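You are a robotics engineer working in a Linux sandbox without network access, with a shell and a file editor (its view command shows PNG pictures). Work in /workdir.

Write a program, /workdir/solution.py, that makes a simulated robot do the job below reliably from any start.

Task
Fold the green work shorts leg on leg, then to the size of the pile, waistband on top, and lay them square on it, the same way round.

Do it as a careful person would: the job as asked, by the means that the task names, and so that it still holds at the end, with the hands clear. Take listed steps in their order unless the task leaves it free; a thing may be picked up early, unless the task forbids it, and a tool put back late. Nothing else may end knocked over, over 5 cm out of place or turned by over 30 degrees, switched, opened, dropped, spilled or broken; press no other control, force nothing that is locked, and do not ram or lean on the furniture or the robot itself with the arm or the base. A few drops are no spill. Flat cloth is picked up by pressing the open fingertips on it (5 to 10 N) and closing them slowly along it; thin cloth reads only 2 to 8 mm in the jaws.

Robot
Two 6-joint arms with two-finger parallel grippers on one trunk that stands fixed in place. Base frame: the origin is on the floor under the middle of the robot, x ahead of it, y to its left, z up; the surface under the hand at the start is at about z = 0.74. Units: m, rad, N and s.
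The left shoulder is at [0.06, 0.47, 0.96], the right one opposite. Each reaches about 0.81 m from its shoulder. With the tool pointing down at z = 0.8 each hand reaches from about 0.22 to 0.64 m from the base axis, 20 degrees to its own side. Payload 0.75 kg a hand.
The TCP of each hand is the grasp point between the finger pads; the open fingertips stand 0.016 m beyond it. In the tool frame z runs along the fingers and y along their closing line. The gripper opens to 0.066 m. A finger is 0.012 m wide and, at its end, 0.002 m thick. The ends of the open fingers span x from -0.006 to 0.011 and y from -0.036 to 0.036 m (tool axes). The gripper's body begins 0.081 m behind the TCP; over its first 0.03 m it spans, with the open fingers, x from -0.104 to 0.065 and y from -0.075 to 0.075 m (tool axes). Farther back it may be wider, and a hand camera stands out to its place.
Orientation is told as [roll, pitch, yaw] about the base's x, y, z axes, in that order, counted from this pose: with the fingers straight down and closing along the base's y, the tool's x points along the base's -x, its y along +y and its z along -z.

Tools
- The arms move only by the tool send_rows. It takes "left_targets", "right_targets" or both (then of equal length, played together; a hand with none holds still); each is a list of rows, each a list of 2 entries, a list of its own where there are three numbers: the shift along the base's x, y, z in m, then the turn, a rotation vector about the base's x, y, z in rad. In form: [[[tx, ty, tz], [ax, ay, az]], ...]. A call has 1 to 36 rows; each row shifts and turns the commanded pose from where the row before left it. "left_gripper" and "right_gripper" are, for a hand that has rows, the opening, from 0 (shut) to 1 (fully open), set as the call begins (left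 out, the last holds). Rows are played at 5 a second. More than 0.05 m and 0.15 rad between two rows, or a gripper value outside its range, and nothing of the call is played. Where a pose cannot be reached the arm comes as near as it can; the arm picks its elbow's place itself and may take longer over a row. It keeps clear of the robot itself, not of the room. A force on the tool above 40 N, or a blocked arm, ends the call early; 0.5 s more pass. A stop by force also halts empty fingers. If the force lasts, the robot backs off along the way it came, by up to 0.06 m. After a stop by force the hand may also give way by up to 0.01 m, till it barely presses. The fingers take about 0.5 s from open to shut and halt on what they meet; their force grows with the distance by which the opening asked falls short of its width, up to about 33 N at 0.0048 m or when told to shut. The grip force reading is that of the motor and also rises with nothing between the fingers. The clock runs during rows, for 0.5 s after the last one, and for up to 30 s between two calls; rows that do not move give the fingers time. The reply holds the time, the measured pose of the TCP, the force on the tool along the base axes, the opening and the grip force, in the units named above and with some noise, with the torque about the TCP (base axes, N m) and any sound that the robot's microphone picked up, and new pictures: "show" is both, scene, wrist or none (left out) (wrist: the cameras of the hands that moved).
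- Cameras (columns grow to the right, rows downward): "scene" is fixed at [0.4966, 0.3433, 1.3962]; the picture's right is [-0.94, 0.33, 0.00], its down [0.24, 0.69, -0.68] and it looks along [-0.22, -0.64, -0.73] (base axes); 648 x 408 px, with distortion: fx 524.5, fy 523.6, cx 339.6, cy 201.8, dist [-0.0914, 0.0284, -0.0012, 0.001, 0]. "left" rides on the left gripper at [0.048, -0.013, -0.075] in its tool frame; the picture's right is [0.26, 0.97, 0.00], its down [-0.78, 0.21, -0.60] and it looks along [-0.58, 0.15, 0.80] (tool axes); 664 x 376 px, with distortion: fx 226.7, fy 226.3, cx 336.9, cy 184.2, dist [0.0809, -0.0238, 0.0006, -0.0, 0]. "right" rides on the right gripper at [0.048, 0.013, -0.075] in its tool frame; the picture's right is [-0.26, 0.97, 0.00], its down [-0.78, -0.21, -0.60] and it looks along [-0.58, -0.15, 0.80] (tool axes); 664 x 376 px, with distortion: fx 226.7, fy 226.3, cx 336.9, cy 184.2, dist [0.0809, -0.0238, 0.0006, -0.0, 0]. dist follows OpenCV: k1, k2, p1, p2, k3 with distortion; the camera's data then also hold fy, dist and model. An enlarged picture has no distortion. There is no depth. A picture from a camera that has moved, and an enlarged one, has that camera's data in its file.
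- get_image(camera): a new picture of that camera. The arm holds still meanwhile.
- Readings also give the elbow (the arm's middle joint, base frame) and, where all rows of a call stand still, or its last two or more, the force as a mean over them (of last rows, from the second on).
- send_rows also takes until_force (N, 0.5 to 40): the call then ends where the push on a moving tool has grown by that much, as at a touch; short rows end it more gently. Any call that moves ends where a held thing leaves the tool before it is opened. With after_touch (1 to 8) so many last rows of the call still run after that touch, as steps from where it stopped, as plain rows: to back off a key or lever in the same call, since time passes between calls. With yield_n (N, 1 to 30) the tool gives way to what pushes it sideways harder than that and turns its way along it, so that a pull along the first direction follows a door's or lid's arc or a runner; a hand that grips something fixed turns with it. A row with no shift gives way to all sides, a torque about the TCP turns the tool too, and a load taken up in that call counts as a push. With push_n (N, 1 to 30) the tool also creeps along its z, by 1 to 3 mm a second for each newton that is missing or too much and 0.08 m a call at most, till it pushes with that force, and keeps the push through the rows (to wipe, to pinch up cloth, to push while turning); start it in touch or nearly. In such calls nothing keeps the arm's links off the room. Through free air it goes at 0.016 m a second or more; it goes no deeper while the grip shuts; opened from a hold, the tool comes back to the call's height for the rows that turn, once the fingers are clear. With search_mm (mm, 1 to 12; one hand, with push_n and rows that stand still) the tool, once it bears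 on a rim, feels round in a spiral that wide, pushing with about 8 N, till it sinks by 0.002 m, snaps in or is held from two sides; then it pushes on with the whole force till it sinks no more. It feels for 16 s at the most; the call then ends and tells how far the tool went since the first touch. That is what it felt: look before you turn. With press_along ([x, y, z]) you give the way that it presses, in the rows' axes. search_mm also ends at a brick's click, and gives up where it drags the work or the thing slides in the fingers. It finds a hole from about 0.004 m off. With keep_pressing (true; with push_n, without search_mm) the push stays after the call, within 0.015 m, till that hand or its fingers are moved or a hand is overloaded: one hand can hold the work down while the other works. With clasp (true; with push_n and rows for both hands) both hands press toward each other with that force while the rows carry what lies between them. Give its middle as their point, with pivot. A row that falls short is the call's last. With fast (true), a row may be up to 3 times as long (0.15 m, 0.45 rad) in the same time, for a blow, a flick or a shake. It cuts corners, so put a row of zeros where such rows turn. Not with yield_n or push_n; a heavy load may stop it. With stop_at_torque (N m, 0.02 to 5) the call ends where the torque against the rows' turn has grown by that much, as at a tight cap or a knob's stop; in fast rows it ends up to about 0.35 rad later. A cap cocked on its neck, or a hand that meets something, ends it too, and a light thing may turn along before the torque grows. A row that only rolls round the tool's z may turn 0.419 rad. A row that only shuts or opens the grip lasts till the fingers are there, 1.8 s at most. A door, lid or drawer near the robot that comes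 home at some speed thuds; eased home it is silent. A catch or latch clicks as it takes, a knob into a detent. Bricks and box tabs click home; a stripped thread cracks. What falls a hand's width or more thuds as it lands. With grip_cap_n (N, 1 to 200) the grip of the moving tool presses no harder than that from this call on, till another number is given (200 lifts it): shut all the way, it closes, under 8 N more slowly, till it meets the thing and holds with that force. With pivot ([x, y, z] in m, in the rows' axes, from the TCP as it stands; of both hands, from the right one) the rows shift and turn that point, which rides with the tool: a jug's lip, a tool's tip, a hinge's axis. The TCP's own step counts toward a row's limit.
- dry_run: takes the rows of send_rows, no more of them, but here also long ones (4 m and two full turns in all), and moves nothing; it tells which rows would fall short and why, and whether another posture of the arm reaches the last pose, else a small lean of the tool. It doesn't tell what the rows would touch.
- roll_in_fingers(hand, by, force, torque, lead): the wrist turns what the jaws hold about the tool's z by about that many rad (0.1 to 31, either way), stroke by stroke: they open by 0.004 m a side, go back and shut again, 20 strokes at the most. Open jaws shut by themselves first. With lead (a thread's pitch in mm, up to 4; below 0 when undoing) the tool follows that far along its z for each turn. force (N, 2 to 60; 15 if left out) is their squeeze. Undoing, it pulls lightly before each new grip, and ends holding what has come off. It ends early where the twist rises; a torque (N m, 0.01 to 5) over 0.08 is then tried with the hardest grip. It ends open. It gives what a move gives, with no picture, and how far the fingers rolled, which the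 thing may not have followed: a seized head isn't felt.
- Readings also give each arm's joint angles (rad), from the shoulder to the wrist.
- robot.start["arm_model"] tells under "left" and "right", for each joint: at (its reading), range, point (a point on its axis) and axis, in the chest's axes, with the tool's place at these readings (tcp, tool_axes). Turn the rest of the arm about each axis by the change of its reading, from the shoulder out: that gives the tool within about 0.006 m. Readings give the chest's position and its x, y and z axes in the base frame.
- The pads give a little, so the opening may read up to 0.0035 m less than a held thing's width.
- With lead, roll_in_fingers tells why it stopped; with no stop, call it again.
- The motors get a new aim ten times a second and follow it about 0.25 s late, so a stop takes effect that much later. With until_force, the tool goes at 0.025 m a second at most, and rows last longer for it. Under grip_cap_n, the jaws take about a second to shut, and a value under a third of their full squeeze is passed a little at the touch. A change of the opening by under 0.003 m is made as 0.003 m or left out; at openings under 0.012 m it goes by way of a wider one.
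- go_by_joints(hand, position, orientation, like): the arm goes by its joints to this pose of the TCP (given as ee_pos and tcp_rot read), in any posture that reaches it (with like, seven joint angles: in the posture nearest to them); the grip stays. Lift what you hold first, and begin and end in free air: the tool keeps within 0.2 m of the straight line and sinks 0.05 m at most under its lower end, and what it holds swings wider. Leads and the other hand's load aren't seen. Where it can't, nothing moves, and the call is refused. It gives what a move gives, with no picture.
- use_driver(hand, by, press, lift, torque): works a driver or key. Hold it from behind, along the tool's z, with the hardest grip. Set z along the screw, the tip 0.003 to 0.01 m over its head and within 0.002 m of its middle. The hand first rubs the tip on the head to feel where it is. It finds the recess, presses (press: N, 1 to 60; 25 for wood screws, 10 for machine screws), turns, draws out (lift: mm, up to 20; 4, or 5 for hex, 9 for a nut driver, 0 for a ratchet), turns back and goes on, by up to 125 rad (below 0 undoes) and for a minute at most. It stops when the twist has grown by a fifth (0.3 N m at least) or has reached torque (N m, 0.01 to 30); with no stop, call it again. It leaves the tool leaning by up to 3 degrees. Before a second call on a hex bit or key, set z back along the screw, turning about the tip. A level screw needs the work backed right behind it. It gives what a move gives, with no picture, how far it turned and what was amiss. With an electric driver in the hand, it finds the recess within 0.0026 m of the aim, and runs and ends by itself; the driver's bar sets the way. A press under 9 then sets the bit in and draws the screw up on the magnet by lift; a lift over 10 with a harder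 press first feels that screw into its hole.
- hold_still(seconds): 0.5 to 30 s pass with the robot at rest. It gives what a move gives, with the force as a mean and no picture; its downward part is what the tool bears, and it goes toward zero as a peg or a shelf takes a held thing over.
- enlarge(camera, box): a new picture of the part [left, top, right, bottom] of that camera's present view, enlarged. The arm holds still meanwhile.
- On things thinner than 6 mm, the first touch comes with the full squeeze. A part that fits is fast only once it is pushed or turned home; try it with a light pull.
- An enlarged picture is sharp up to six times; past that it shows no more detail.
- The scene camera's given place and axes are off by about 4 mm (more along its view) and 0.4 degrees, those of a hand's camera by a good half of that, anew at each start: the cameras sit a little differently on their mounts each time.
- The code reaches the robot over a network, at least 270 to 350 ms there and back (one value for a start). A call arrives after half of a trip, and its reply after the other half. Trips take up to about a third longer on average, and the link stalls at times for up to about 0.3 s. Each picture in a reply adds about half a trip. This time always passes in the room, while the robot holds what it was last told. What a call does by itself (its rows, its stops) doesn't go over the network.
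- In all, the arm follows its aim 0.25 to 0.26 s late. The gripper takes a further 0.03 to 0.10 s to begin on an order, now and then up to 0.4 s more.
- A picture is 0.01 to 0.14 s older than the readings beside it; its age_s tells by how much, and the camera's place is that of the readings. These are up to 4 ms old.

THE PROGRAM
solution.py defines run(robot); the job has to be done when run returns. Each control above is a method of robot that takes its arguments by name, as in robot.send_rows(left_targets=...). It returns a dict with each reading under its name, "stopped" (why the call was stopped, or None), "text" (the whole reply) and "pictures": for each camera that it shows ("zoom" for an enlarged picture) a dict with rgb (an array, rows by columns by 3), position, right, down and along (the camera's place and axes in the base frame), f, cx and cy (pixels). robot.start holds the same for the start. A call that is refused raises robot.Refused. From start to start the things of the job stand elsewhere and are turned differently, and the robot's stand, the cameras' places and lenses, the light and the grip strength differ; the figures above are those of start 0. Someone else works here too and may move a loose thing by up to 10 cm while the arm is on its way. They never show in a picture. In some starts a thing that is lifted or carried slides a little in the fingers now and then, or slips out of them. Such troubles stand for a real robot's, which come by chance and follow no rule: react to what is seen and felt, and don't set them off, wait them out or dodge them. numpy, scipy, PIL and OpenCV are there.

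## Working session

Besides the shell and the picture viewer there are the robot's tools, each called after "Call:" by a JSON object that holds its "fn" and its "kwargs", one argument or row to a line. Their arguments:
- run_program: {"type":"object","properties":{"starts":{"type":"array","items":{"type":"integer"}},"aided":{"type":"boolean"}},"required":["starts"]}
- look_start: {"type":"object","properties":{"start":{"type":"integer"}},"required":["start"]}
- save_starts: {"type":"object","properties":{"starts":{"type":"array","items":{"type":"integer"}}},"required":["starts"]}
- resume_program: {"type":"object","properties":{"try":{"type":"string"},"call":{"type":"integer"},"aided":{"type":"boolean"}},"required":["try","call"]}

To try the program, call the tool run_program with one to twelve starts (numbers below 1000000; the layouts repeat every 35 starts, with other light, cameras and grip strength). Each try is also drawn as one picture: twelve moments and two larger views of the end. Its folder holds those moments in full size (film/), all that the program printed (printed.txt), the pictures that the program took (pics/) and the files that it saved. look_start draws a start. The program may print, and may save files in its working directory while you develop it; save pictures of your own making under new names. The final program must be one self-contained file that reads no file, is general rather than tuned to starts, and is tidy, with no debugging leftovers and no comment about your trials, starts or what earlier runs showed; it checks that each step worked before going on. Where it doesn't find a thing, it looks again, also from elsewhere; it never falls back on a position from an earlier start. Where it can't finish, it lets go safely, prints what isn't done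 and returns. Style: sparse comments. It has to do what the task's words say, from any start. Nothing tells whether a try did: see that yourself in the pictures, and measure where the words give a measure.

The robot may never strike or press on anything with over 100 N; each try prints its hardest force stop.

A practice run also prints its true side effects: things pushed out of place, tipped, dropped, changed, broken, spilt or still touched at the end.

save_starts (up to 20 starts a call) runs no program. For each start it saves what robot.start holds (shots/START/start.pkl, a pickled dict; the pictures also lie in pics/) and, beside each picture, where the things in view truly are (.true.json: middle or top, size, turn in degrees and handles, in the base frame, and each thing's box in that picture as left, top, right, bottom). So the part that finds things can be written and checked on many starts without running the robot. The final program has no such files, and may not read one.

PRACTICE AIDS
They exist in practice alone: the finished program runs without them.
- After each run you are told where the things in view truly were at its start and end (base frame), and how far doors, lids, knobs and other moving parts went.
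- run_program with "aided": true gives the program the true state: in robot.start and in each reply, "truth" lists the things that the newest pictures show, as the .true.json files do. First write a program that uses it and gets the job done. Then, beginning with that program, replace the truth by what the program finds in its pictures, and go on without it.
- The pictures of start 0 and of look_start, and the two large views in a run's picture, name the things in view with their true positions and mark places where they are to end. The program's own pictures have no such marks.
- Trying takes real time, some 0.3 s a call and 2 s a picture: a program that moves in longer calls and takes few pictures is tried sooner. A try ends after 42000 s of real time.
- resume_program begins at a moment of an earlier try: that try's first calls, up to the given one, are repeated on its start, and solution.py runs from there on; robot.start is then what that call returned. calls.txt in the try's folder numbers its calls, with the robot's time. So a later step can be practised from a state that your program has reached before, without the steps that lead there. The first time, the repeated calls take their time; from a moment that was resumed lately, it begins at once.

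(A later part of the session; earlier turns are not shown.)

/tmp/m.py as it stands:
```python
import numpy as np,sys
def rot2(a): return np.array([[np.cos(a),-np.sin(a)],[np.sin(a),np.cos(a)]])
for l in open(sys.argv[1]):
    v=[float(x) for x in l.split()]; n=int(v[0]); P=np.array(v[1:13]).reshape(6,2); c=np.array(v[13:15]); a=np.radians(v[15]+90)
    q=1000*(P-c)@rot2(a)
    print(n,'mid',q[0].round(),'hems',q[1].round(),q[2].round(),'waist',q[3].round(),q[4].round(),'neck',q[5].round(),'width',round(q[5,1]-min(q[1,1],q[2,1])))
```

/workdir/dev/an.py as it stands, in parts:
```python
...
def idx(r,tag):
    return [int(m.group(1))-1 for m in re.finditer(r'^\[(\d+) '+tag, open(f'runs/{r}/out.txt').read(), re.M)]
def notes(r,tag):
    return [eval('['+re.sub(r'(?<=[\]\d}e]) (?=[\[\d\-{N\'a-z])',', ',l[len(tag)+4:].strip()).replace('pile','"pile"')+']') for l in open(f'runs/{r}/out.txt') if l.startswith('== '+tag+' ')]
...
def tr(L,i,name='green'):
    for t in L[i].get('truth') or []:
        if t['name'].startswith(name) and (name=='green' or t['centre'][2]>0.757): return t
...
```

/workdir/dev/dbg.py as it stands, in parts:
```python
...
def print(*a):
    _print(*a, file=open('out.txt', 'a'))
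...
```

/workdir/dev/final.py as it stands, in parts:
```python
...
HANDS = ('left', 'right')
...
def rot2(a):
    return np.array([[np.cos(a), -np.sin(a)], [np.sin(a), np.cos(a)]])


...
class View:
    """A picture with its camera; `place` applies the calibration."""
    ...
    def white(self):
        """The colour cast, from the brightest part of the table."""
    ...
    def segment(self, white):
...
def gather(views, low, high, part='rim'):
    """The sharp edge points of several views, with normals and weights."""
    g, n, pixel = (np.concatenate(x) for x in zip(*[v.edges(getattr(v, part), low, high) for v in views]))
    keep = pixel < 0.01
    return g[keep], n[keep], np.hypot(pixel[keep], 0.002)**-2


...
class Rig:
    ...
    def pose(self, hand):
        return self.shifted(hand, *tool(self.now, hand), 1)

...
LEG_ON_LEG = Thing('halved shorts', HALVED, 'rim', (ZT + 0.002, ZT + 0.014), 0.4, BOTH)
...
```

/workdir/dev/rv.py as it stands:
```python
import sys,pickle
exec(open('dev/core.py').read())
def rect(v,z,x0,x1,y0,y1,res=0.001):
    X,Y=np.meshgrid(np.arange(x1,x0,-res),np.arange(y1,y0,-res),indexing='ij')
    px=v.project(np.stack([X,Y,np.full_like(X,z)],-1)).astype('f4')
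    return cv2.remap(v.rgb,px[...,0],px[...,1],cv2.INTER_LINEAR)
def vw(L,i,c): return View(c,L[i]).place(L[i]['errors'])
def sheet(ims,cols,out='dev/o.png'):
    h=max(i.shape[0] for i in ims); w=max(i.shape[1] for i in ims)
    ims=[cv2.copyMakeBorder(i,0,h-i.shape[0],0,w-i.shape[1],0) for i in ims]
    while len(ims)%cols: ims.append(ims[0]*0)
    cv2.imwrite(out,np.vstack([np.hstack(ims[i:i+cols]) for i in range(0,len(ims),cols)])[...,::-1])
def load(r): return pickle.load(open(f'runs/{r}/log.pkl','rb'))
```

```bash
cd /workdir; cat > /tmp/029.txt <<'EOF'
1072 0.479 -0.48 0.613 -0.612 0.59 -0.612 0.639 -0.452 0.637 -0.465 0.557 -0.297 0.502 -0.485 -64
1073 0.336 -0.533 0.371 -0.72 0.339 -0.73 0.483 -0.592 0.479 -0.589 0.499 -0.414 0.351 -0.559 -100
1074 0.448 -0.426 0.527 -0.603 0.476 -0.617 0.606 -0.455 0.595 -0.467 0.591 -0.286 0.465 -0.44 -88
1075 0.467 -0.432 0.554 -0.599 0.529 -0.614 0.631 -0.444 0.628 -0.444 0.593 -0.27 0.485 -0.453 -83
1076 0.377 -0.431 0.441 -0.608 0.41 -0.622 0.537 -0.465 0.53 -0.467 0.524 -0.289 0.39 -0.453 -90
1077 0.367 -0.506 0.459 -0.66 0.437 -0.674 0.521 -0.537 0.515 -0.537 0.495 -0.359 0.377 -0.532 -86
1078 0.34 -0.559 0.394 -0.729 0.365 -0.742 0.49 -0.622 0.488 -0.608 0.497 -0.435 0.352 -0.577 -97
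1079 0.43 -0.486 0.558 -0.617 0.53 -0.638 0.588 -0.481 0.582 -0.488 0.528 -0.316 0.449 -0.499 -73
1080 0.417 -0.44 0.524 -0.592 0.501 -0.599 0.575 -0.458 0.568 -0.472 0.539 -0.288 0.428 -0.451 -79
1081 0.428 -0.526 0.448 -0.717 0.405 -0.721 0.571 -0.601 0.565 -0.595 0.604 -0.428 0.438 -0.55 -106
1082 0.454 -0.486 0.523 -0.663 0.478 -0.67 0.604 -0.524 0.599 -0.537 0.599 -0.359 0.456 -0.506 -93
1083 0.336 -0.415 0.449 -0.553 0.419 -0.579 0.494 -0.436 0.484 -0.444 0.456 -0.264 0.36 -0.435 -80
EOF
python3 /tmp/m.py /tmp/029.txt; python3 /tmp/u1.py 029; md5sum solution.py runs/029_start1083/solution.py
```

```text
1072 mid [-18.  15.] hems [  44. -163.] [  23. -153.] waist [138. -30.] [130. -41.] neck [132. 145.] width 308
1073 mid [-19.  23.] hems [  48. -155.] [  18. -170.] waist [136. -10.] [131.  -7.] neck [121. 168.] width 339
1074 mid [-17.  15.] hems [  56. -165.] [   5. -177.] waist [140. -20.] [129. -32.] neck [131. 150.] width 327
1075 mid [-15.  23.] hems [  51. -153.] [  24. -165.] waist [146.  -9.] [143.  -8.] neck [129. 168.] width 334
1076 mid [-13.  22.] hems [  51. -155.] [  20. -169.] waist [147. -12.] [140. -14.] neck [134. 164.] width 333
1077 mid [-8. 27.] hems [  73. -133.] [  50. -146.] waist [143. -15.] [137. -15.] neck [130. 164.] width 310
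1078 mid [-14.  16.] hems [  60. -146.] [  33. -162.] waist [142. -28.] [139. -14.] neck [127. 159.] width 321
1079 mid [-14.  18.] hems [  70. -145.] [  37. -157.] waist [138. -23.] [130. -28.] neck [129. 152.] width 309
1080 mid [-9. 13.] hems [  67. -157.] [  43. -159.] waist [143. -35.] [133. -47.] neck [140. 139.] width 298
1081 mid [-16.  20.] hems [  56. -158.] [  15. -173.] waist [142. -12.] [134.  -8.] neck [126. 163.] width 337
1082 mid [-3. 20.] hems [  75. -153.] [  31. -163.] waist [149. -10.] [144. -23.] neck [135. 154.] width 317
1083 mid [-20.  24.] hems [  67. -132.] [  33. -152.] waist [132. -24.] [121. -30.] neck [124. 152.] width 304
1072 size [278, 298] extent [286, 303] shift [-6, 6] turn -1.8
1073 size [274, 315] extent [277, 325] shift [-7, 11] turn 2.3
1074 size [280, 310] extent [288, 315] shift [-10, 0] turn -0.3
1075 size [281, 315] extent [283, 324] shift [1, 6] turn 2.4
1076 size [277, 314] extent [281, 319] shift [3, 10] turn 1.0
1077 size [269, 299] extent [277, 311] shift [5, 12] turn 2.2
1078 size [281, 309] extent [283, 313] shift [-1, 3] turn 1.8
1079 size [271, 303] extent [277, 306] shift [-4, 4] turn 0.3
1080 size [270, 297] extent [277, 298] shift [2, -2] turn -1.1
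1081 size [282, 317] extent [285, 325] shift [-1, 6] turn 1.7
1082 size [285, 309] extent [286, 316] shift [2, 3] turn 1.2
1083 size [268, 296] extent [272, 302] shift [-11, 17] turn -1.2
c9ae219c82d56ba5c352391a4a897934  solution.py
c9ae219c82d56ba5c352391a4a897934  runs/029_start1083/solution.py
```

View /workdir/dev/o.png

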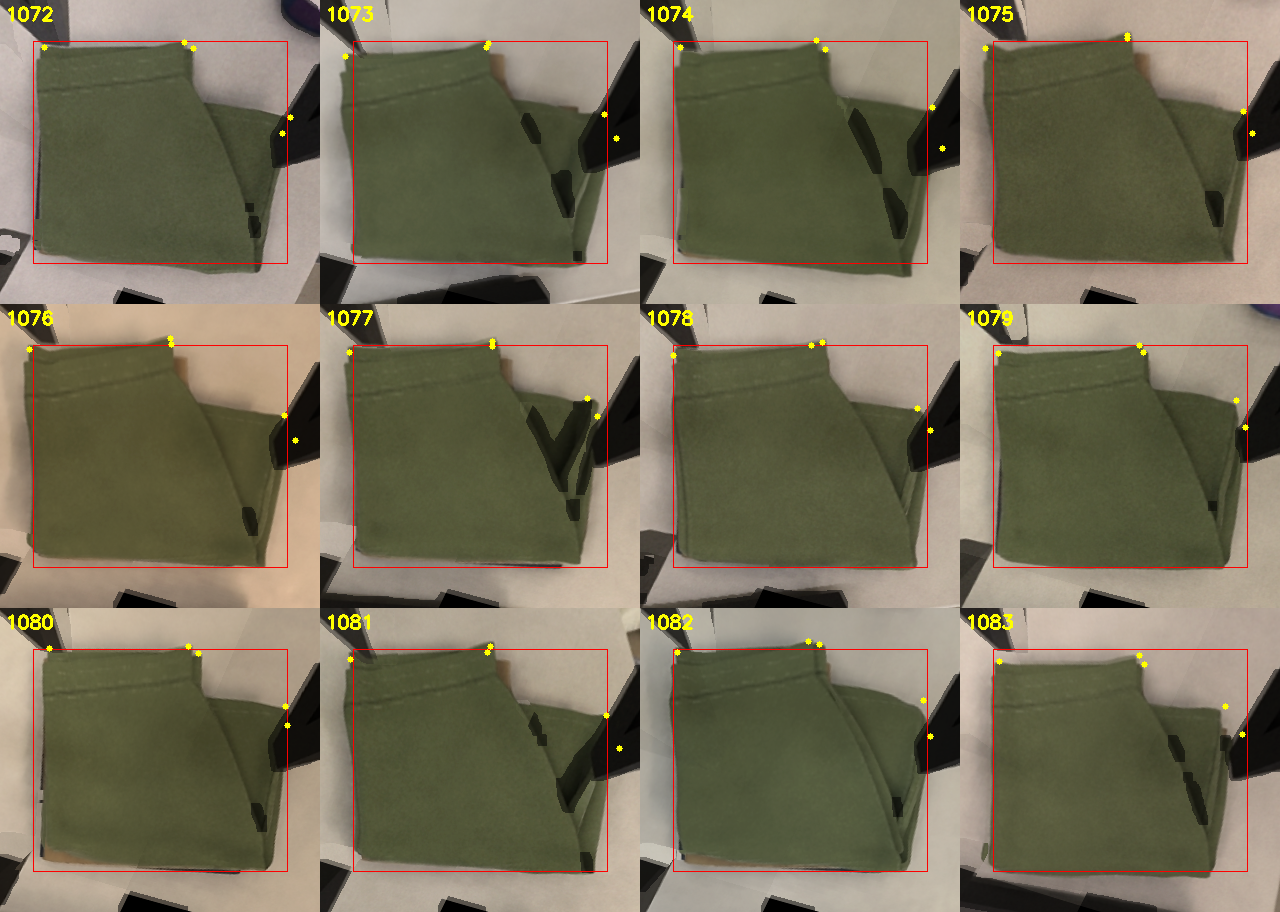

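```bash
cd /workdir; cat > /tmp/v1.py <<'EOF'
exec(open('dev/an.py').read()); exec(open('dev/final.py').read())
import glob
rows=[]
for d in sorted(glob.glob('runs/02[1-5]_start*')):
    r=d[5:]
    try: L=load(r); NN=pickle.load(open(d+'/notes.pkl','rb')); N={a[0]:(i,a) for i,a in NN}
    except Exception: continue
    if 'package' not in N or 'line' not in N: continue
    ih=N['halved'][0]-1; hv=np.array(N['halved'][1][1])
    W={c:View(c,next(x for x in L if c in x['pictures'])).white() for c in ('left','right','scene')}
    V=[vw(L,i,c).segment(W[c]) for i in range(ih-4,ih+1) if len(L[i]['pictures'])==3 and i>idx(r,'play<lay')[0] for c in W]
    E=gather(V,*LEG_ON_LEG.levels)
    t=tr(L,ih); f=lambda q:(np.array(q)[...,:2]-hv[:2])@rot2(hv[2])
    j=[k for k in idx(r,'stay<pinch') if k>ih][3]
    tips=[f(pose(L,j,h)[0]) for h in HANDS]
    tp=tr(L,N['package'][0]-1); pk=np.array(N['package'][1][1]); g=lambda q:(np.array(q)[...,:2]-pk[:2])@rot2(pk[2])
    te=tr(L,len(L)-1); pile=np.array(N['halved'][1][5]); h=lambda q:(np.array(q)[...,:2]-pile[:2])@rot2(pile[2])
    rows.append(dict(r=r,E=E,hv=hv,true=f(t['own_corners']+[t['neck']]),tips=np.array(tips),AB=f(np.array(N['across'][1][1:3])),pk=g(tp['own_corners']+[tp['neck']]),size=N['package'][1][2],end=h(te['own_corners']+[te['neck']]),err=L[ih]['errors']))
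pickle.dump(rows,open('/tmp/v.pkl','wb')); print(len(rows))
EOF
python3 /tmp/v1.py; cat > /tmp/v2.py <<'EOF'
exec(open('dev/an.py').read()); exec(open('dev/final.py').read())
R=pickle.load(open('/tmp/v.pkl','rb')); mm=lambda x:np.round(1000*np.array(x)).astype(int).tolist()
rows=[]
for d in R:
    P=d['pk']; T=d['true']; A,B=d['tips']; hem=P[:2].mean(0)
    dist=np.linalg.norm(P[4]-hem)
    n=rot2(np.pi/2)@(B-A)/np.linalg.norm(B-A); Q=T.copy(); Q[:2]-=2*((T[:2]-A)@n)[:,None]*n
    pd=np.linalg.norm(Q[4]-Q[:2].mean(0)); e=d['end']
    rows.append(1000*np.array([e[4,1]-e[:2,1].min(),P[4,1]-P[:2,1].min(),d['size'][1],dist,pd,(A-B)[0],(d['AB'][0]-d['AB'][1])[0],*T[:2].mean(0),*T[4],*T[2:4].mean(0)]))
    print(d['r'][:3],d['r'][9:].rjust(3),rows[-1].round().astype(int))
A=np.array(rows); print('endw pkw size dist pred slant aim hem_s hem_l neck_s neck_l waist_s waist_l'); print(A.mean(0).round(1)); print(A.std(0).round(1)); print(np.corrcoef(A.T)[[0,1,3]].round(2))
EOF
python3 /tmp/v2.py
```

```text
60
021  10 [ 292  297  296  304  307    6   12   -3 -305  469  -13  473 -194]
021  12 [ 302  300  294  302  306    9   14   -3 -308  476  -24  473 -202]
021  13 [ 290  294  294  299  286    1    7    2 -292  468   -9  476 -186]
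021  16 [ 295  296  310  314  305    6   13    2 -306  472  -17  472 -189]
021  19 [ 261  284  286  293  294    2   11   -2 -299  472  -11  473 -192]
021   2 [ 290  288  291  298  306    5   12    1 -307  471  -15  472 -185]
021  26 [ 268  307  300  303  309    5   11    3 -298  475   -4  476 -185]
021  31 [ 277  296  297  294  305    5   11    2 -303  469  -13  469 -184]
021  33 [ 282  287  299  287  319   13   13    1 -302  473  -12  476 -190]
021  34 [ 289  289  288  289  295    5    8    5 -293  475  -12  479 -188]
021   4 [ 279  282  289  292  297    6   13    1 -304  472  -24  475 -196]
021   8 [ 277  283  287  288  286    6   12    4 -288  474  -18  480 -195]
022   0 [ 302  298  300  308  311   13   18   -3 -292  464  -11  471 -187]
022   1 [ 291  296  304  306  315   12   17   -2 -305  473  -17  472 -192]
022  11 [ 301  293  306  305  308   12   18    6 -288  478  -10  480 -187]
022  17 [ 288  279  298  295  298    2   10    2 -305  477  -14  480 -194]
022  19 [ 271  277  291  289  302    6   11    0 -306  472  -19  474 -195]
022  28 [ 289  288  292  297  297    1    9    1 -301  464   -8  474 -184]
022   3 [ 310  310  308  324  282    3   10    3 -284  467  -12  476 -186]
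022  31 [ 331  321  316  330  309    7   12    6 -300  468  -11  469 -181]
022   6 [ 294  283  296  294  314    6    9    5 -310  468  -12  477 -186]
022   7 [ 300  300  306  311  300   13   19   -1 -284  469  -14  475 -191]
022   8 [ 276  300  305  308  292   11   19    7 -281  477  -17  482 -191]
022   9 [ 333  311  317  326  290   16   26   -6 -270  466  -15  471 -184]
023  35 [ 305  311  309  325  311   12   20   -1 -291  466   -8  472 -186]
023  39 [ 287  290  293  299  312   12   20   -2 -303  469  -20  474 -195]
023  43 [ 287  299  309  324  305   14   20    6 -288  473  -17  480 -193]
023  44 [ 320  325  318  335  317   14   20    3 -295  475  -12  469 -190]
023  48 [ 292  308  309  325  326   14   20    6 -309  475  -16  477 -192]
023  51 [ 270  271  306  295  276   14   20   -1 -300  472  -60  468 -192]
023  54 [ 306  277  296  290  285   12   20    2 -278  472  -22  476 -195]
023  57 [ 290  305  308  317  316   12   20   -1 -300  473  -13  476 -192]
023  58 [ 290  293  288  298  314   14   20    0 -296  469  -16  474 -190]
023  61 [ 313  322  317  326  330   16   20    4 -306  470  -14  471 -186]
023  66 [ 299  302  306  317  314   12   20    6 -305  469  -21  466 -191]
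023  68 [ 290  294  299  303  321   17   20    0 -298  480  -19  476 -194]
024   0 [ 314  331  322  335  303   14   20   -2 -282  464  -11  472 -188]
024  13 [ 312  301  315  312  314   14   20    2 -294  472  -13  476 -190]
024  16 [ 312  306  311  320  325   15   20    2 -303  473  -12  474 -187]
024  19 [ 294  289  304  306  301   13   20   -2 -282  470  -11  474 -191]
024  22 [ 314  308  314  321  306   14   20    5 -285  476  -12  481 -190]
024  23 [ 297  283  314  292  306   14   20    2 -304  468  -29  477 -187]
024  26 [ 308  313  304  319  323   14   20    4 -295  474   -8  475 -185]
024  33 [ 282  290  308  295  304   16   20    0 -284  471  -16  475 -189]
024   4 [ 290  264  282  274  323   17   20   -1 -305  474  -21  475 -198]
024   7 [ 302  310  316  326  322   15   20    0 -306  472  -17  473 -192]
024   8 [ 310  300  306  308  323   15   20    6 -305  476  -17  482 -192]
024   9 [ 298  315  316  319  293   13   20   -2 -284  467  -20  471 -182]
025 101 [ 320  325  320  330  328   16   20   -1 -306  462  -13  473 -186]
025 103 [ 304  317  312  318  321   15   20    2 -287  466    0  478 -185]
025  70 [ 312  318  308  321  324   14   20   -2 -302  465   -9  470 -186]
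025  75 [ 301  298  312  311  316   16   20   -3 -303  472  -23  467 -187]
025  77 [ 289  292  292  299  317   13   20    0 -297  471  -12  472 -186]
025  78 [ 312  318  317  328  321   14   20    2 -304  473  -17  477 -194]
025  81 [ 317  311  324  312  291   15   20   -2 -280  466  -25  466 -198]
025  83 [ 301  302  312  307  325   13   20    1 -308  469  -12  475 -192]
025  86 [ 300  303  301  308  295   13   20   -4 -280  471  -13  472 -189]
025  89 [ 302  296  301  307  319   12   20    4 -306  472  -16  478 -194]
025  93 [ 296  296  304  306  315   13   20    1 -301  471  -17  475 -187]
025  98 [ 317  304  314  315  319   11   20    0 -306  467  -13  472 -184]
endw pkw size dist pred slant aim hem_s hem_l neck_s neck_l waist_s waist_l
[ 297.4  299.   304.3  308.3  308.2   11.1   17.2    1.1 -296.9  470.9  -15.4  474.2 -189.7]
[14.8 13.9 10.1 13.8 12.7  4.4  4.3  3.   9.7  3.8  7.7  3.7  4.3]
[[ 1.    0.68  0.69  0.7   0.3   0.43  0.45 -0.02  0.19 -0.34  0.23 -0.21  0.26]
 [ 0.68  1.    0.76  0.92  0.35  0.33  0.34  0.03  0.17 -0.34  0.42 -0.24  0.37]
 [ 0.7   0.92  0.82  1.    0.3   0.37  0.44  0.06  0.17 -0.28  0.27 -0.22  0.32]]
```

```bash
cd /workdir; md5sum solution.py dev/final.py; wc -l solution.py; python3 -c "import ast;ast.parse(open('solution.py').read());print('ok')"; grep -nE "open\(|imwrite|pickle|truth|np\.save|\.save\(|start ?[0-9]|trial" solution.py; ls
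```

```text
c9ae219c82d56ba5c352391a4a897934  solution.py
c9ae219c82d56ba5c352391a4a897934  dev/final.py
989 solution.py
ok
dev
pics
runs
shots
solution.py
start0
```

```bash
cd /workdir; sed -n 1,420p solution.py
```

```text
"""Folds the green shorts leg on leg, then across, and draws them square onto the pile."""
from collections import namedtuple
from contextlib import suppress

import cv2
import numpy as np
from scipy.ndimage import median_filter
from scipy.optimize import least_squares
from scipy.spatial import cKDTree
from scipy.spatial.transform import Rotation as Rot

HANDS = ('left', 'right')
SHOULDER = {'left': np.array([0.06, 0.47, 0.96]), 'right': np.array([0.06, -0.47, 0.96])}
UPPER, FORE, HAND, CRANK = 0.3059, 0.300, 0.1997, 0.1974
DOWN = np.diag([-1.0, 1.0, -1.0])
TIP = np.array([0.0025, 0, 0.016])
HULL = np.array([(x, y, z) for x, w, z in [(0.065, 0.035, -0.081), (0.035, 0.075, -0.081), (-0.035, 0.075, -0.081),
                                           (-0.104, 0.03, -0.081), (0.02, 0.055, -0.04), (0.04, 0.05, -0.15)] for y in (w, -w)])
TURNS = np.stack(np.meshgrid(*[np.linspace(-1, 1, 15)] * 2, [0.0]), -1).reshape(-1, 3)
ZT = 0.742  # level of cloth that lies on the table
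Z = np.array([0, 0, 1.0])
PRESS = [0, 0, -1]
D = np.radians
PILE_SIZE, TOLERANCE = np.array([0.274, 0.31]), 0.025
# The cross fold: its distance from the waistband, its skew, and how far apart the hands hold it.
FOLD_DEPTH, FOLD_SLANT, GRIP_SPAN = 0.263, 0.021, 0.216


# ---------------------------------------------------------------- geometry

def u(a):
    return np.array([np.cos(a), np.sin(a)])


def at(xy, z):
    return np.insert(np.asarray(xy, float)[..., :2], 2, z, -1)


def rot2(a):
    return np.array([[np.cos(a), -np.sin(a)], [np.sin(a), np.cos(a)]])


def turn(v):
    return Rot.from_rotvec(v).as_matrix()


def between(A, B):
    return Rot.from_matrix(B @ A.T).as_rotvec()


def heading(v):
    return np.arctan2(v[1], v[0])


def wrap(a):
    return (a + np.pi) % (2 * np.pi) - np.pi


def ori(yaw=0.0, pitch=0.0, roll=0.0):
    """Tool axes; pitch leans the fingers toward the heading, roll to its left."""
    return Rot.from_euler('ZXY', [yaw, roll, -pitch]).as_matrix() @ DOWN


def posture(hand, tip, R):
    """Wrist distance, azimuth and the slopes of upper arm and forearm."""
    w = tip - R @ TIP - HAND * R[..., 2] - SHOULDER[hand]
    r = np.hypot(w[..., 0], w[..., 1])
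    d = np.hypot(r, w[..., 2])
    upper = np.arctan2(r, w[..., 2]) - np.arccos(np.minimum(1.0, (UPPER**2 + d * d - FORE**2) / (2 * UPPER * d)))
    fore = np.arctan2(r - UPPER * np.sin(upper), w[..., 2] - UPPER * np.cos(upper))
    return d, np.arctan2(w[..., 1], w[..., 0]), upper, fore


def strain(hand, tip, R, sink=0.0):
    """How far a pose exceeds the arm's range or meets the table or the robot's plate."""
    d, az, upper, fore = posture(hand, tip - sink * Z, R)
    ca, sa, cb, sb = np.cos(az), np.sin(az), np.cos(fore), np.sin(fore)
    B = np.moveaxis(np.array([[sb * ca, sb * sa, cb], [-sa, ca, 0 * ca], [cb * ca, cb * sa, -sb]]), (0, 1), (-2, -1)) @ R
    q5 = np.arctan2(B[..., 1, 2], B[..., 2, 2])
    q6 = np.arccos(np.clip(B[..., 0, 2], -1, 1))
    ax = B[..., 1, :] * np.cos(q5)[..., None] - B[..., 2, :] * np.sin(q5)[..., None]
    q7 = np.arctan2(-ax[..., 0], ax[..., 1])
    hull = tip + (HULL - TIP) @ np.swapaxes(R, -1, -2)
    return np.maximum([d - 0.588, 0.1 * (upper - CRANK - 1.17), 0.1 * (abs(q5) - 1.3), 0.1 * (0.45 - q6), 0.1 * (q6 - 2.1),
                       0.1 * (abs(q7) - 2.8), ZT + 0.015 - hull[..., 2].min(-1),
                       np.minimum(0.183 - hull[..., 0], 0.845 - hull[..., 2]).max(-1)], 0)


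def hinges(hand, tip, R, point):
    """Turn and shift at a point of the hand per unit of each joint's and the base's error."""
    _, az, upper, fore = posture(hand, tip, R)
    side = at(u(az + np.pi / 2), 0)
    along = at(np.sin(fore) * u(az), np.cos(fore))
    bend = np.cross(along, R[:, 2])
    A = np.array([Z, side, side, along, bend / np.linalg.norm(bend), R[:, 2]])
    S = SHOULDER[hand]
    P = np.array([S, S, S + UPPER * at(np.sin(upper) * u(az), np.cos(upper))] + [tip - R @ TIP] * 3)
    return np.block([[A.T, np.zeros((3, 3))], [np.cross(A, point - P).T, np.eye(3)]])


def tool(reading, hand):
    R = Rot.from_euler('xyz', reading[hand + '_tcp_rot']).as_matrix() @ DOWN
    return reading[hand + '_ee_pos'] + R @ TIP, R


# ---------------------------------------------------------------- pictures

class View:
    """A picture with its camera; `place` applies the calibration."""

    def __init__(self, camera, reading):
        pic = reading['pictures'][camera]
        self.camera, self.rgb = camera, pic['rgb']
        self.K = np.array([[pic['f'], 0, pic['cx']], [0, pic.get('fy', pic['f']), pic['cy']], [0, 0, 1]])
        self.dist = np.array(pic.get('dist', np.zeros(5)), float)
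        self.o = self.o0 = np.array(pic['position'], float)
        self.A = self.A0 = np.array([pic['right'], pic['down'], pic['along']], float).T
        self.J = np.zeros((6, len(SPREAD)))
        if camera == 'scene':
            self.J[:, 30:] = np.eye(6)
        else:
            k = 15 * HANDS.index(camera)
            self.J[:, k:k + 9] = hinges(camera, *tool(reading, camera), self.o0)
            self.J[:, k + 9:k + 15] = np.kron(np.eye(2), self.A0)

    def place(self, errors):
        e = self.J @ errors
        self.o, self.A = self.o0 + e[3:], turn(e[:3]) @ self.A0
        return self

    def local(self, px):
        n = cv2.undistortPoints(np.asarray(px, float).reshape(-1, 1, 2), self.K, self.dist).reshape(-1, 2)
        return np.c_[n, np.ones(len(n))]

    def hit(self, local, z):
        d = local @ self.A.T
        return self.o[:2] + d[:, :2] * ((z - self.o[2]) / np.minimum(d[:, 2], -1e-3))[:, None]

    def project(self, P):
        c = (np.asarray(P, float) - self.o) @ self.A
        depth = np.maximum(c[..., 2], 0.01)
        x, y = c[..., 0] / depth, c[..., 1] / depth
        k1, k2, p1, p2, _ = self.dist
        r2 = x * x + y * y
        s = 1 + k1 * r2 + k2 * r2 * r2
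        px = np.stack([x * s + 2 * p1 * x * y + p2 * (r2 + 2 * x * x), y * s + p1 * (r2 + 2 * y * y) + 2 * p2 * x * y], -1)
        px = px * self.K.diagonal()[:2] + self.K[:2, 2]
        px[(c[..., 2] < 0.01) | (r2 > 3.2)] = -99
        return px

    def inside(self, px, margin=0):
        h, w = self.rgb.shape[:2]
        return (px[..., 0] >= margin) & (px[..., 1] >= margin) & (px[..., 0] < w - 1 - margin) & (px[..., 1] < h - 1 - margin)

    def sample(self, image, px):
        h, w = image.shape[:2]
        return image[np.clip(np.rint(px[..., 1]).astype(int), 0, h - 1), np.clip(np.rint(px[..., 0]).astype(int), 0, w - 1)]

    def white(self):
        """The colour cast, from the brightest part of the table."""
        P = np.stack(np.meshgrid(np.arange(0.22, 0.78, 0.006), np.arange(-0.72, 0.5, 0.006), [ZT]), -1).reshape(-1, 3)
        px = self.project(P)
        c = self.sample(cv2.blur(self.rgb, (3, 3)), px[self.inside(px)]).astype(float)
        c = c[c.max(1) < 253] if (c.max(1) < 253).mean() > 0.5 else c
        w = np.log(np.median(c[c.min(1) >= np.percentile(c.min(1), 92)], 0) + 2)
        return w - w[1]

    def segment(self, white):
        L = np.log(cv2.GaussianBlur(self.rgb.astype('f4'), (0, 0), 1.0) + 2) - white.astype('f4')
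        self.light, g, y = L[..., 1], L[..., 1] - L[..., 0], L[..., 1] - L[..., 2]
        self.green = clean((g > 0.035) & (y > 0.13) & (g + 0.6 * y > 0.15) & (g < 0.3) & (self.light > 3.2))
        self.tan = clean((g < 0.01) & (y - g > 0.17) & (y > 0.09) & (self.light > 3.9))
        self.rim = self.outline(self.green, np.exp(self.light), 5)
        self.tan_rim = self.outline(self.tan, np.exp(L[..., 2]) - np.exp(L[..., 0]), 12)
        return self

    def outline(self, mask, field, reach):
        """Rays through the mask's edge where a lighter ground is within reach, and those a pixel outward and a pixel onward."""
        pts, normals = [np.zeros((0, 2))], [np.zeros((0, 2))]
        k = np.arange(-5, reach + 0.1, 0.5)
        for c in cv2.findContours(mask, cv2.RETR_LIST, cv2.CHAIN_APPROX_NONE)[0]:
            c = c[:, 0].astype(float)
            if len(c) < 50:
                continue
            t = np.roll(c, -3, 0) - np.roll(c, 3, 0)
            n = np.c_[-t[:, 1], t[:, 0]] / np.maximum(np.linalg.norm(t, axis=1), 1e-6)[:, None]
            q = (c[:, None] + k[None, :, None] * n[:, None]).astype('f4')
            light, rise = (cv2.remap(f, q[..., 0], q[..., 1], cv2.INTER_LINEAR, borderMode=cv2.BORDER_REPLICATE) for f in (self.light, field))
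            ok = self.inside(c, 6) & (light[:, -3:].mean(1) > light[:, :3].mean(1) + 1 / reach)
            slope = np.maximum(np.diff(rise[:, :21], axis=1), 0)**2 + 1e-9
            pts.append((c + ((slope * (k[1:21] - 0.25)).sum(1) / slope.sum(1))[:, None] * n)[ok][::3])
            normals.append(n[ok][::3])
        pts, normals = np.vstack(pts), np.vstack(normals)
        if len(pts) < 10:
            return np.zeros((3, 0, 3))
        return self.local(pts), self.local(pts + normals), self.local(pts + normals @ rot2(np.pi / 2))

    def edges(self, rim, low, high):
        """Edge points of a slab between two levels, their outward normals and the size of a pixel there."""
        g, outward, onward = (self.hit(rays, low) for rays in rim)
        n = (onward - g) @ rot2(np.pi / 2)
        n /= np.linalg.norm(n, axis=1, keepdims=True) + 1e-12
        far = ((g - self.o[:2]) * n).sum(1) > 0
        return np.where(far[:, None], self.hit(rim[0], high), g), n, abs(((outward - g) * n).sum(1))


def clean(mask, k=5):
    disc = cv2.getStructuringElement(cv2.MORPH_ELLIPSE, (k, k))
    return cv2.morphologyEx(cv2.morphologyEx(mask.astype('u1'), cv2.MORPH_OPEN, disc), cv2.MORPH_CLOSE, np.ones((3, 3), 'u1'))


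class Shape:
    def __init__(self, polygon):
        self.polygon = np.asarray(polygon, float)
        sign = np.sign(cv2.contourArea(self.polygon.astype('f4'), True))
        P, N = [], []
        for a, b in zip(self.polygon, np.roll(self.polygon, -1, 0)):
            length = np.linalg.norm(b - a)
            k = int(length / 0.002) + 1
            P.append(a + (b - a) * ((np.arange(k) + 0.5) / k)[:, None])
            N.append(np.tile(sign * np.array([b[1] - a[1], a[0] - b[0]]) / length, (k, 1)))
        self.P, self.N = np.vstack(P), np.vstack(N)
        self.tree = cKDTree(np.c_[self.P, 0.02 * self.N])

    def match(self, pose, g, n):
        """Nearest like-facing outline points: their distance, the offset along their normals, the normals."""
        R = rot2(pose[2])
        p = (g - pose[:2]) @ R
        gap, i = self.tree.query(np.c_[p, 0.02 * n @ R])
        return gap, ((p - self.P[i]) * self.N[i]).sum(1), self.N[i] @ R.T


def loc(pose, s, l=0.0):
    return pose[:2] + np.stack(np.broadcast_arrays(s, l), -1) @ rot2(pose[2]).T


# Half of the shorts' outline, from the hem line toward the waist and from the centre seam outward.
HALF = np.array([(0.188, 0), (0.185, 0.006), (0.175, 0.0125), (0.16, 0.017), (-0.002, 0.034), (-0.003, 0.321), (0.16, 0.306),
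                 (0.175, 0.302), (0.19, 0.29), (0.21, 0.289), (0.26, 0.28), (0.3, 0.2695), (0.34, 0.255), (0.38, 0.237),
                 (0.41, 0.221), (0.44, 0.204), (0.48, 0.204), (0.48, 0)])
FLAT = Shape(np.vstack([HALF, HALF[-2:0:-1] * [1, -1]]))
SEAT = Shape(np.vstack([HALF[8:], HALF[-2:7:-1] * [1, -1]]))
SIDE = {'left': 1, 'right': -1}
LEG = {h: Shape(HALF[:9] * [1, k]) for h, k in SIDE.items()}
HALVED = Shape(HALF * [1, -1])
# Folded shorts, from their middle toward the waistband and toward the centre seam.
FOLDED = Shape([(-0.136, 0.157), (0.134, 0.157), (0.134, -0.036), (0.095, -0.037), (0.06, -0.06), (0.06, -0.133), (0.047, -0.147),
                (-0.1, -0.135), (-0.136, -0.127)])

# Likely errors: per arm six joints, the base and the camera's mount; then the scene camera.
MOUNT = [0.004] * 3 + [0.002] * 3
SPREAD = np.array(([0.005, 0.006, 0.008, 0.048, 0.025, 0.05] + [0.004] * 3 + MOUNT) * 2 + [0.007] * 3 + [0.004] * 3)


def calibrate(looks, poses, errors, scales=(0.03, 0.02, 0.012, 0.008, 0.005, 0.003, 0.002, 0.002, 0.002)):
    """Fits the arms' and cameras' errors and the flat shorts' pose at each look to all their outlines."""
    m, poses = len(SPREAD), np.array(poses, float)
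    size = m + poses.size
    for scale in scales:
        H, b = np.zeros((size, size)), np.zeros(size)
        H[:m, :m], b[:m] = np.diag(SPREAD**-2), -errors / SPREAD**2
        H[m:, m:] = np.eye(poses.size) * 100
        for i, views in enumerate(looks):
            own = slice(m + 3 * i, m + 3 * i + 3)
            for view in views:
                g, n, pixel = view.place(errors).edges(view.rim, ZT - 0.001, ZT - 0.001)
                gap, r, N = FLAT.match(poses[i], g, n)
                sigma = np.hypot(0.7 * pixel, 0.001)
                w = (gap < 0.02 + 3 * scale) * (pixel < 0.01) / (5 * sigma)**2 / (1 + (r / np.maximum(scale, sigma))**2)
                ray = np.c_[g - view.o[:2], np.full(len(g), ZT - view.o[2])]
                lift = np.c_[N, -(N * ray[:, :2]).sum(1) / ray[:, 2]]
                arm = g - poses[i, :2]
                G = np.zeros((len(g), size))
                G[:, :m] = np.c_[np.cross(ray, lift), lift] @ view.J
                G[:, own] = np.c_[-N, N[:, 0] * arm[:, 1] - N[:, 1] * arm[:, 0]]
                H += G.T @ (w[:, None] * G)
                b -= G.T @ (w * r)
            if i:
                G = np.zeros((3, size))
                G[:, own], G[:, own.start - 3:own.start] = np.eye(3), -np.eye(3)
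                r = poses[i] - poses[i - 1]
                w = np.array([1, 1, 0.1]) / 0.0005**2 / (1 + (np.linalg.norm(r * [1, 1, 0.3]) / (0.5 * scale))**4)
                H += G.T @ (w[:, None] * G)
                b -= G.T @ (w * r)
        step = np.linalg.solve(H, b)
        errors, poses = errors + step[:m], poses + step[m:].reshape(-1, 3)
    return errors, poses


def gather(views, low, high, part='rim'):
    """The sharp edge points of several views, with normals and weights."""
    g, n, pixel = (np.concatenate(x) for x in zip(*[v.edges(getattr(v, part), low, high) for v in views]))
    keep = pixel < 0.01
    return g[keep], n[keep], np.hypot(pixel[keep], 0.002)**-2


def refine(shape, edges, pose, scales=(0.02, 0.012, 0.008, 0.005, 0.004, 0.003)):
    g, n, weight = edges
    for scale in scales:
        gap, r, N = shape.match(pose, g, n)
        w = (gap < 0.015 + 2 * scale) * weight / (1 + (r / scale)**2)
        arm = g - pose[:2]
        G = np.c_[N, N[:, 1] * arm[:, 0] - N[:, 0] * arm[:, 1]]
        pose = pose + np.linalg.solve(G.T @ (w[:, None] * G) + np.diag([3e5, 3e5, 1e4]), G.T @ (w * r))
    return pose


def support(shape, edges, pose, tolerance=0.008):
    """The share of the shape's outline that edges were seen on, and the share of the edges near it that lie on it."""
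    g, n, _ = edges
    gap, r, _ = shape.match(pose, g, n)
    on = (gap < 0.025) & (abs(r) < tolerance)
    if not on.any():
        return 0.0, 0.0
    seen = cKDTree((g[on] - pose[:2]) @ rot2(pose[2])).query(shape.P)[0] < tolerance + 0.006
    return seen.mean(), on.sum() / (gap < 0.08).sum()


def locate(shape, edges, guess, span=(0.15, 0.15, 0.3)):
    """The pose within a span of the guess at which the shape suits the edges best."""
    near = np.linalg.norm(edges[0] - guess[:2], axis=1) < np.linalg.norm(shape.P, axis=1).max() + 1.5 * max(span[:2])
    g, n = (x[near][::max(1, near.sum() // 200)] for x in edges[:2])
    best = []
    for da in np.linspace(-span[2], span[2], 1 + 2 * int(np.ceil(span[2] / 0.08))):
        R = rot2(guess[2] + da)
        i, j = np.nonzero(n @ R @ shape.N[::3].T > 0.93)
        votes = g[i] - shape.P[::3][j] @ R.T - guess[:2]
        bins = [np.arange(-s - 0.03, s + 0.031, 0.01) for s in span[:2]]
        count = cv2.GaussianBlur(np.histogram2d(*votes.T, bins)[0], (0, 0), 1.0)
        a, b = np.unravel_index(count.argmax(), count.shape)
        best.append((count[a, b], bins[0][a] + 0.005, bins[1][b] + 0.005, da))
    poses = [refine(shape, edges, guess + np.array(b[1:])) for b in sorted(best)[-3:]]
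    return max(poses, key=lambda pose: support(shape, edges, pose)[0])


def border(edges, point, facing, length, depth=0.04):
    """How far out a straight border lies at the point, and how it is turned; None if too little of it shows."""
    g, n, weight = edges
    p = (g - point) @ rot2(facing)
    keep = (n @ u(facing) > 0.9) & (abs(p[:, 0]) < depth) & (abs(p[:, 1]) < length / 2)
    if keep.sum() < 8 or np.ptp(p[keep, 1]) < 0.3 * length:
        return None
    G, out, line = np.c_[np.ones(keep.sum()), -p[keep, 1]], p[keep, 0], np.array([np.median(p[keep, 0]), 0])
    for scale in (0.015, 0.008, 0.004, 0.003):
        w = weight[keep] / (1 + ((out - G @ line) / scale)**2)
        line = np.linalg.solve(G.T @ (w[:, None] * G), G.T @ (w * out))
    return line


def bounds(pose, edges):
    """The rectangle round folded shorts that lie near the pose: its pose, its size, and the waistband's slant in it."""
    lines = [border(edges, loc(pose, s, l), pose[2] + D(facing), length) for s, l, facing, length in
             ((0.134, 0.06, 0, 0.17), (0, 0.157, 90, 0.24), (-0.136, 0.04, 180, 0.2))]
    slants = np.array([0.0 if line is None else line[1] for line in lines])
    swing = slants @ [0.25, 0.45, 0.3]
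    R = rot2(pose[2] + swing)
    p, n = (edges[0] - pose[:2]) @ R, edges[1] @ R
    box = np.array([[-0.136, -0.147], [0.134, 0.157]])
    for end, axis in np.ndindex(2, 2):
        sign = 2 * end - 1
        near = (sign * n[:, axis] > 0.8) & (abs(p[:, axis] - box[end, axis]) < 0.045) & (abs(p[:, 1 - axis]) < 0.19)
        if near.sum() > 7:
            box[end, axis] = sign * np.percentile(sign * p[near, axis], 85)
    return np.r_[pose[:2] + R @ box.mean(0), pose[2] + swing], box[1] - box[0], slants[0] - swing


def seam(view, pose, length):
    """The thin line that runs ahead from near the pose: its pose there, and its contrast."""
    s, l = np.arange(0, length, 0.001), np.arange(-0.06, 0.0601, 0.0005)
    px = view.project(at(loc(pose, s[:, None], l), ZT + 0.002)).astype('f4')
    light = cv2.remap(view.light, px[..., 0], px[..., 1], cv2.INTER_LINEAR, borderMode=cv2.BORDER_REPLICATE)
    ridge = light - median_filter(light, (1, 49), mode='nearest')
    ridge = cv2.GaussianBlur(np.minimum(np.maximum(-ridge, ridge - 0.15).clip(0), 0.3), (0, 0), 2) * view.inside(px)
    slopes = np.arange(-0.5, 0.501, 0.02)
    columns = np.clip(np.arange(len(l)) + np.rint(2000 * slopes[:, None, None] * s[:, None]).astype(int), 0, len(l) - 1)
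    score = np.sqrt(ridge[np.arange(len(s))[:, None], columns]).mean(1)**2 * (abs(l) < 0.04)
    i, j = np.unravel_index(score.argmax(), score.shape)
    weight = np.maximum(score[i] - 0.5 * score[i, j], 0) * (abs(l - l[j]) < 0.012)
    return np.r_[loc(pose, 0, weight @ l / weight.sum()), pose[2] + np.arctan(slopes[i])], score[i, j]


def hem_edge(view, line, side):
    """Where the cloth begins beside the line."""
    s = np.arange(-0.06, 0.015, 0.001)
    px = view.project(at(loc(line, s, side * np.arange(0.02, 0.041, 0.002)[:, None]), ZT + 0.001))
    return np.median(np.where(view.sample(view.green, px) * view.inside(px), s, s[-1]).min(1))


# ---------------------------------------------------------------- motion

class Rig:
    """The two arms, driven in calibrated coordinates. A pose is (fingertips' middle, tool axes)."""

    def __init__(self, robot):
        self.robot, self.now = robot, robot.start
        self.errors = np.zeros(len(SPREAD))
        self.aim = {h: tool(self.now, h) for h in HANDS}
        self.whites = {c: View(c, self.now).white() for c in self.now['pictures']}

    def shifted(self, hand, tip, R, sign):
        """From a pose as read to the true one (sign 1), or back (sign -1)."""
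        k = 15 * HANDS.index(hand)
        p, C = tip, R
        for _ in range(1 if sign > 0 else 3):
            e = sign * hinges(hand, p, C, p) @ self.errors[k:k + 9]
            p, C = tip + e[3:], turn(e[:3]) @ R
        return p, C

    def pose(self, hand):
        return self.shifted(hand, *tool(self.now, hand), 1)

    def goal(self, hand):
        return self.shifted(hand, *self.aim[hand], 1)

    def width(self, hand):
        return self.now[hand + '_width']

    def holds(self, hand):
        return 0.001 < self.width(hand) < 0.03
```

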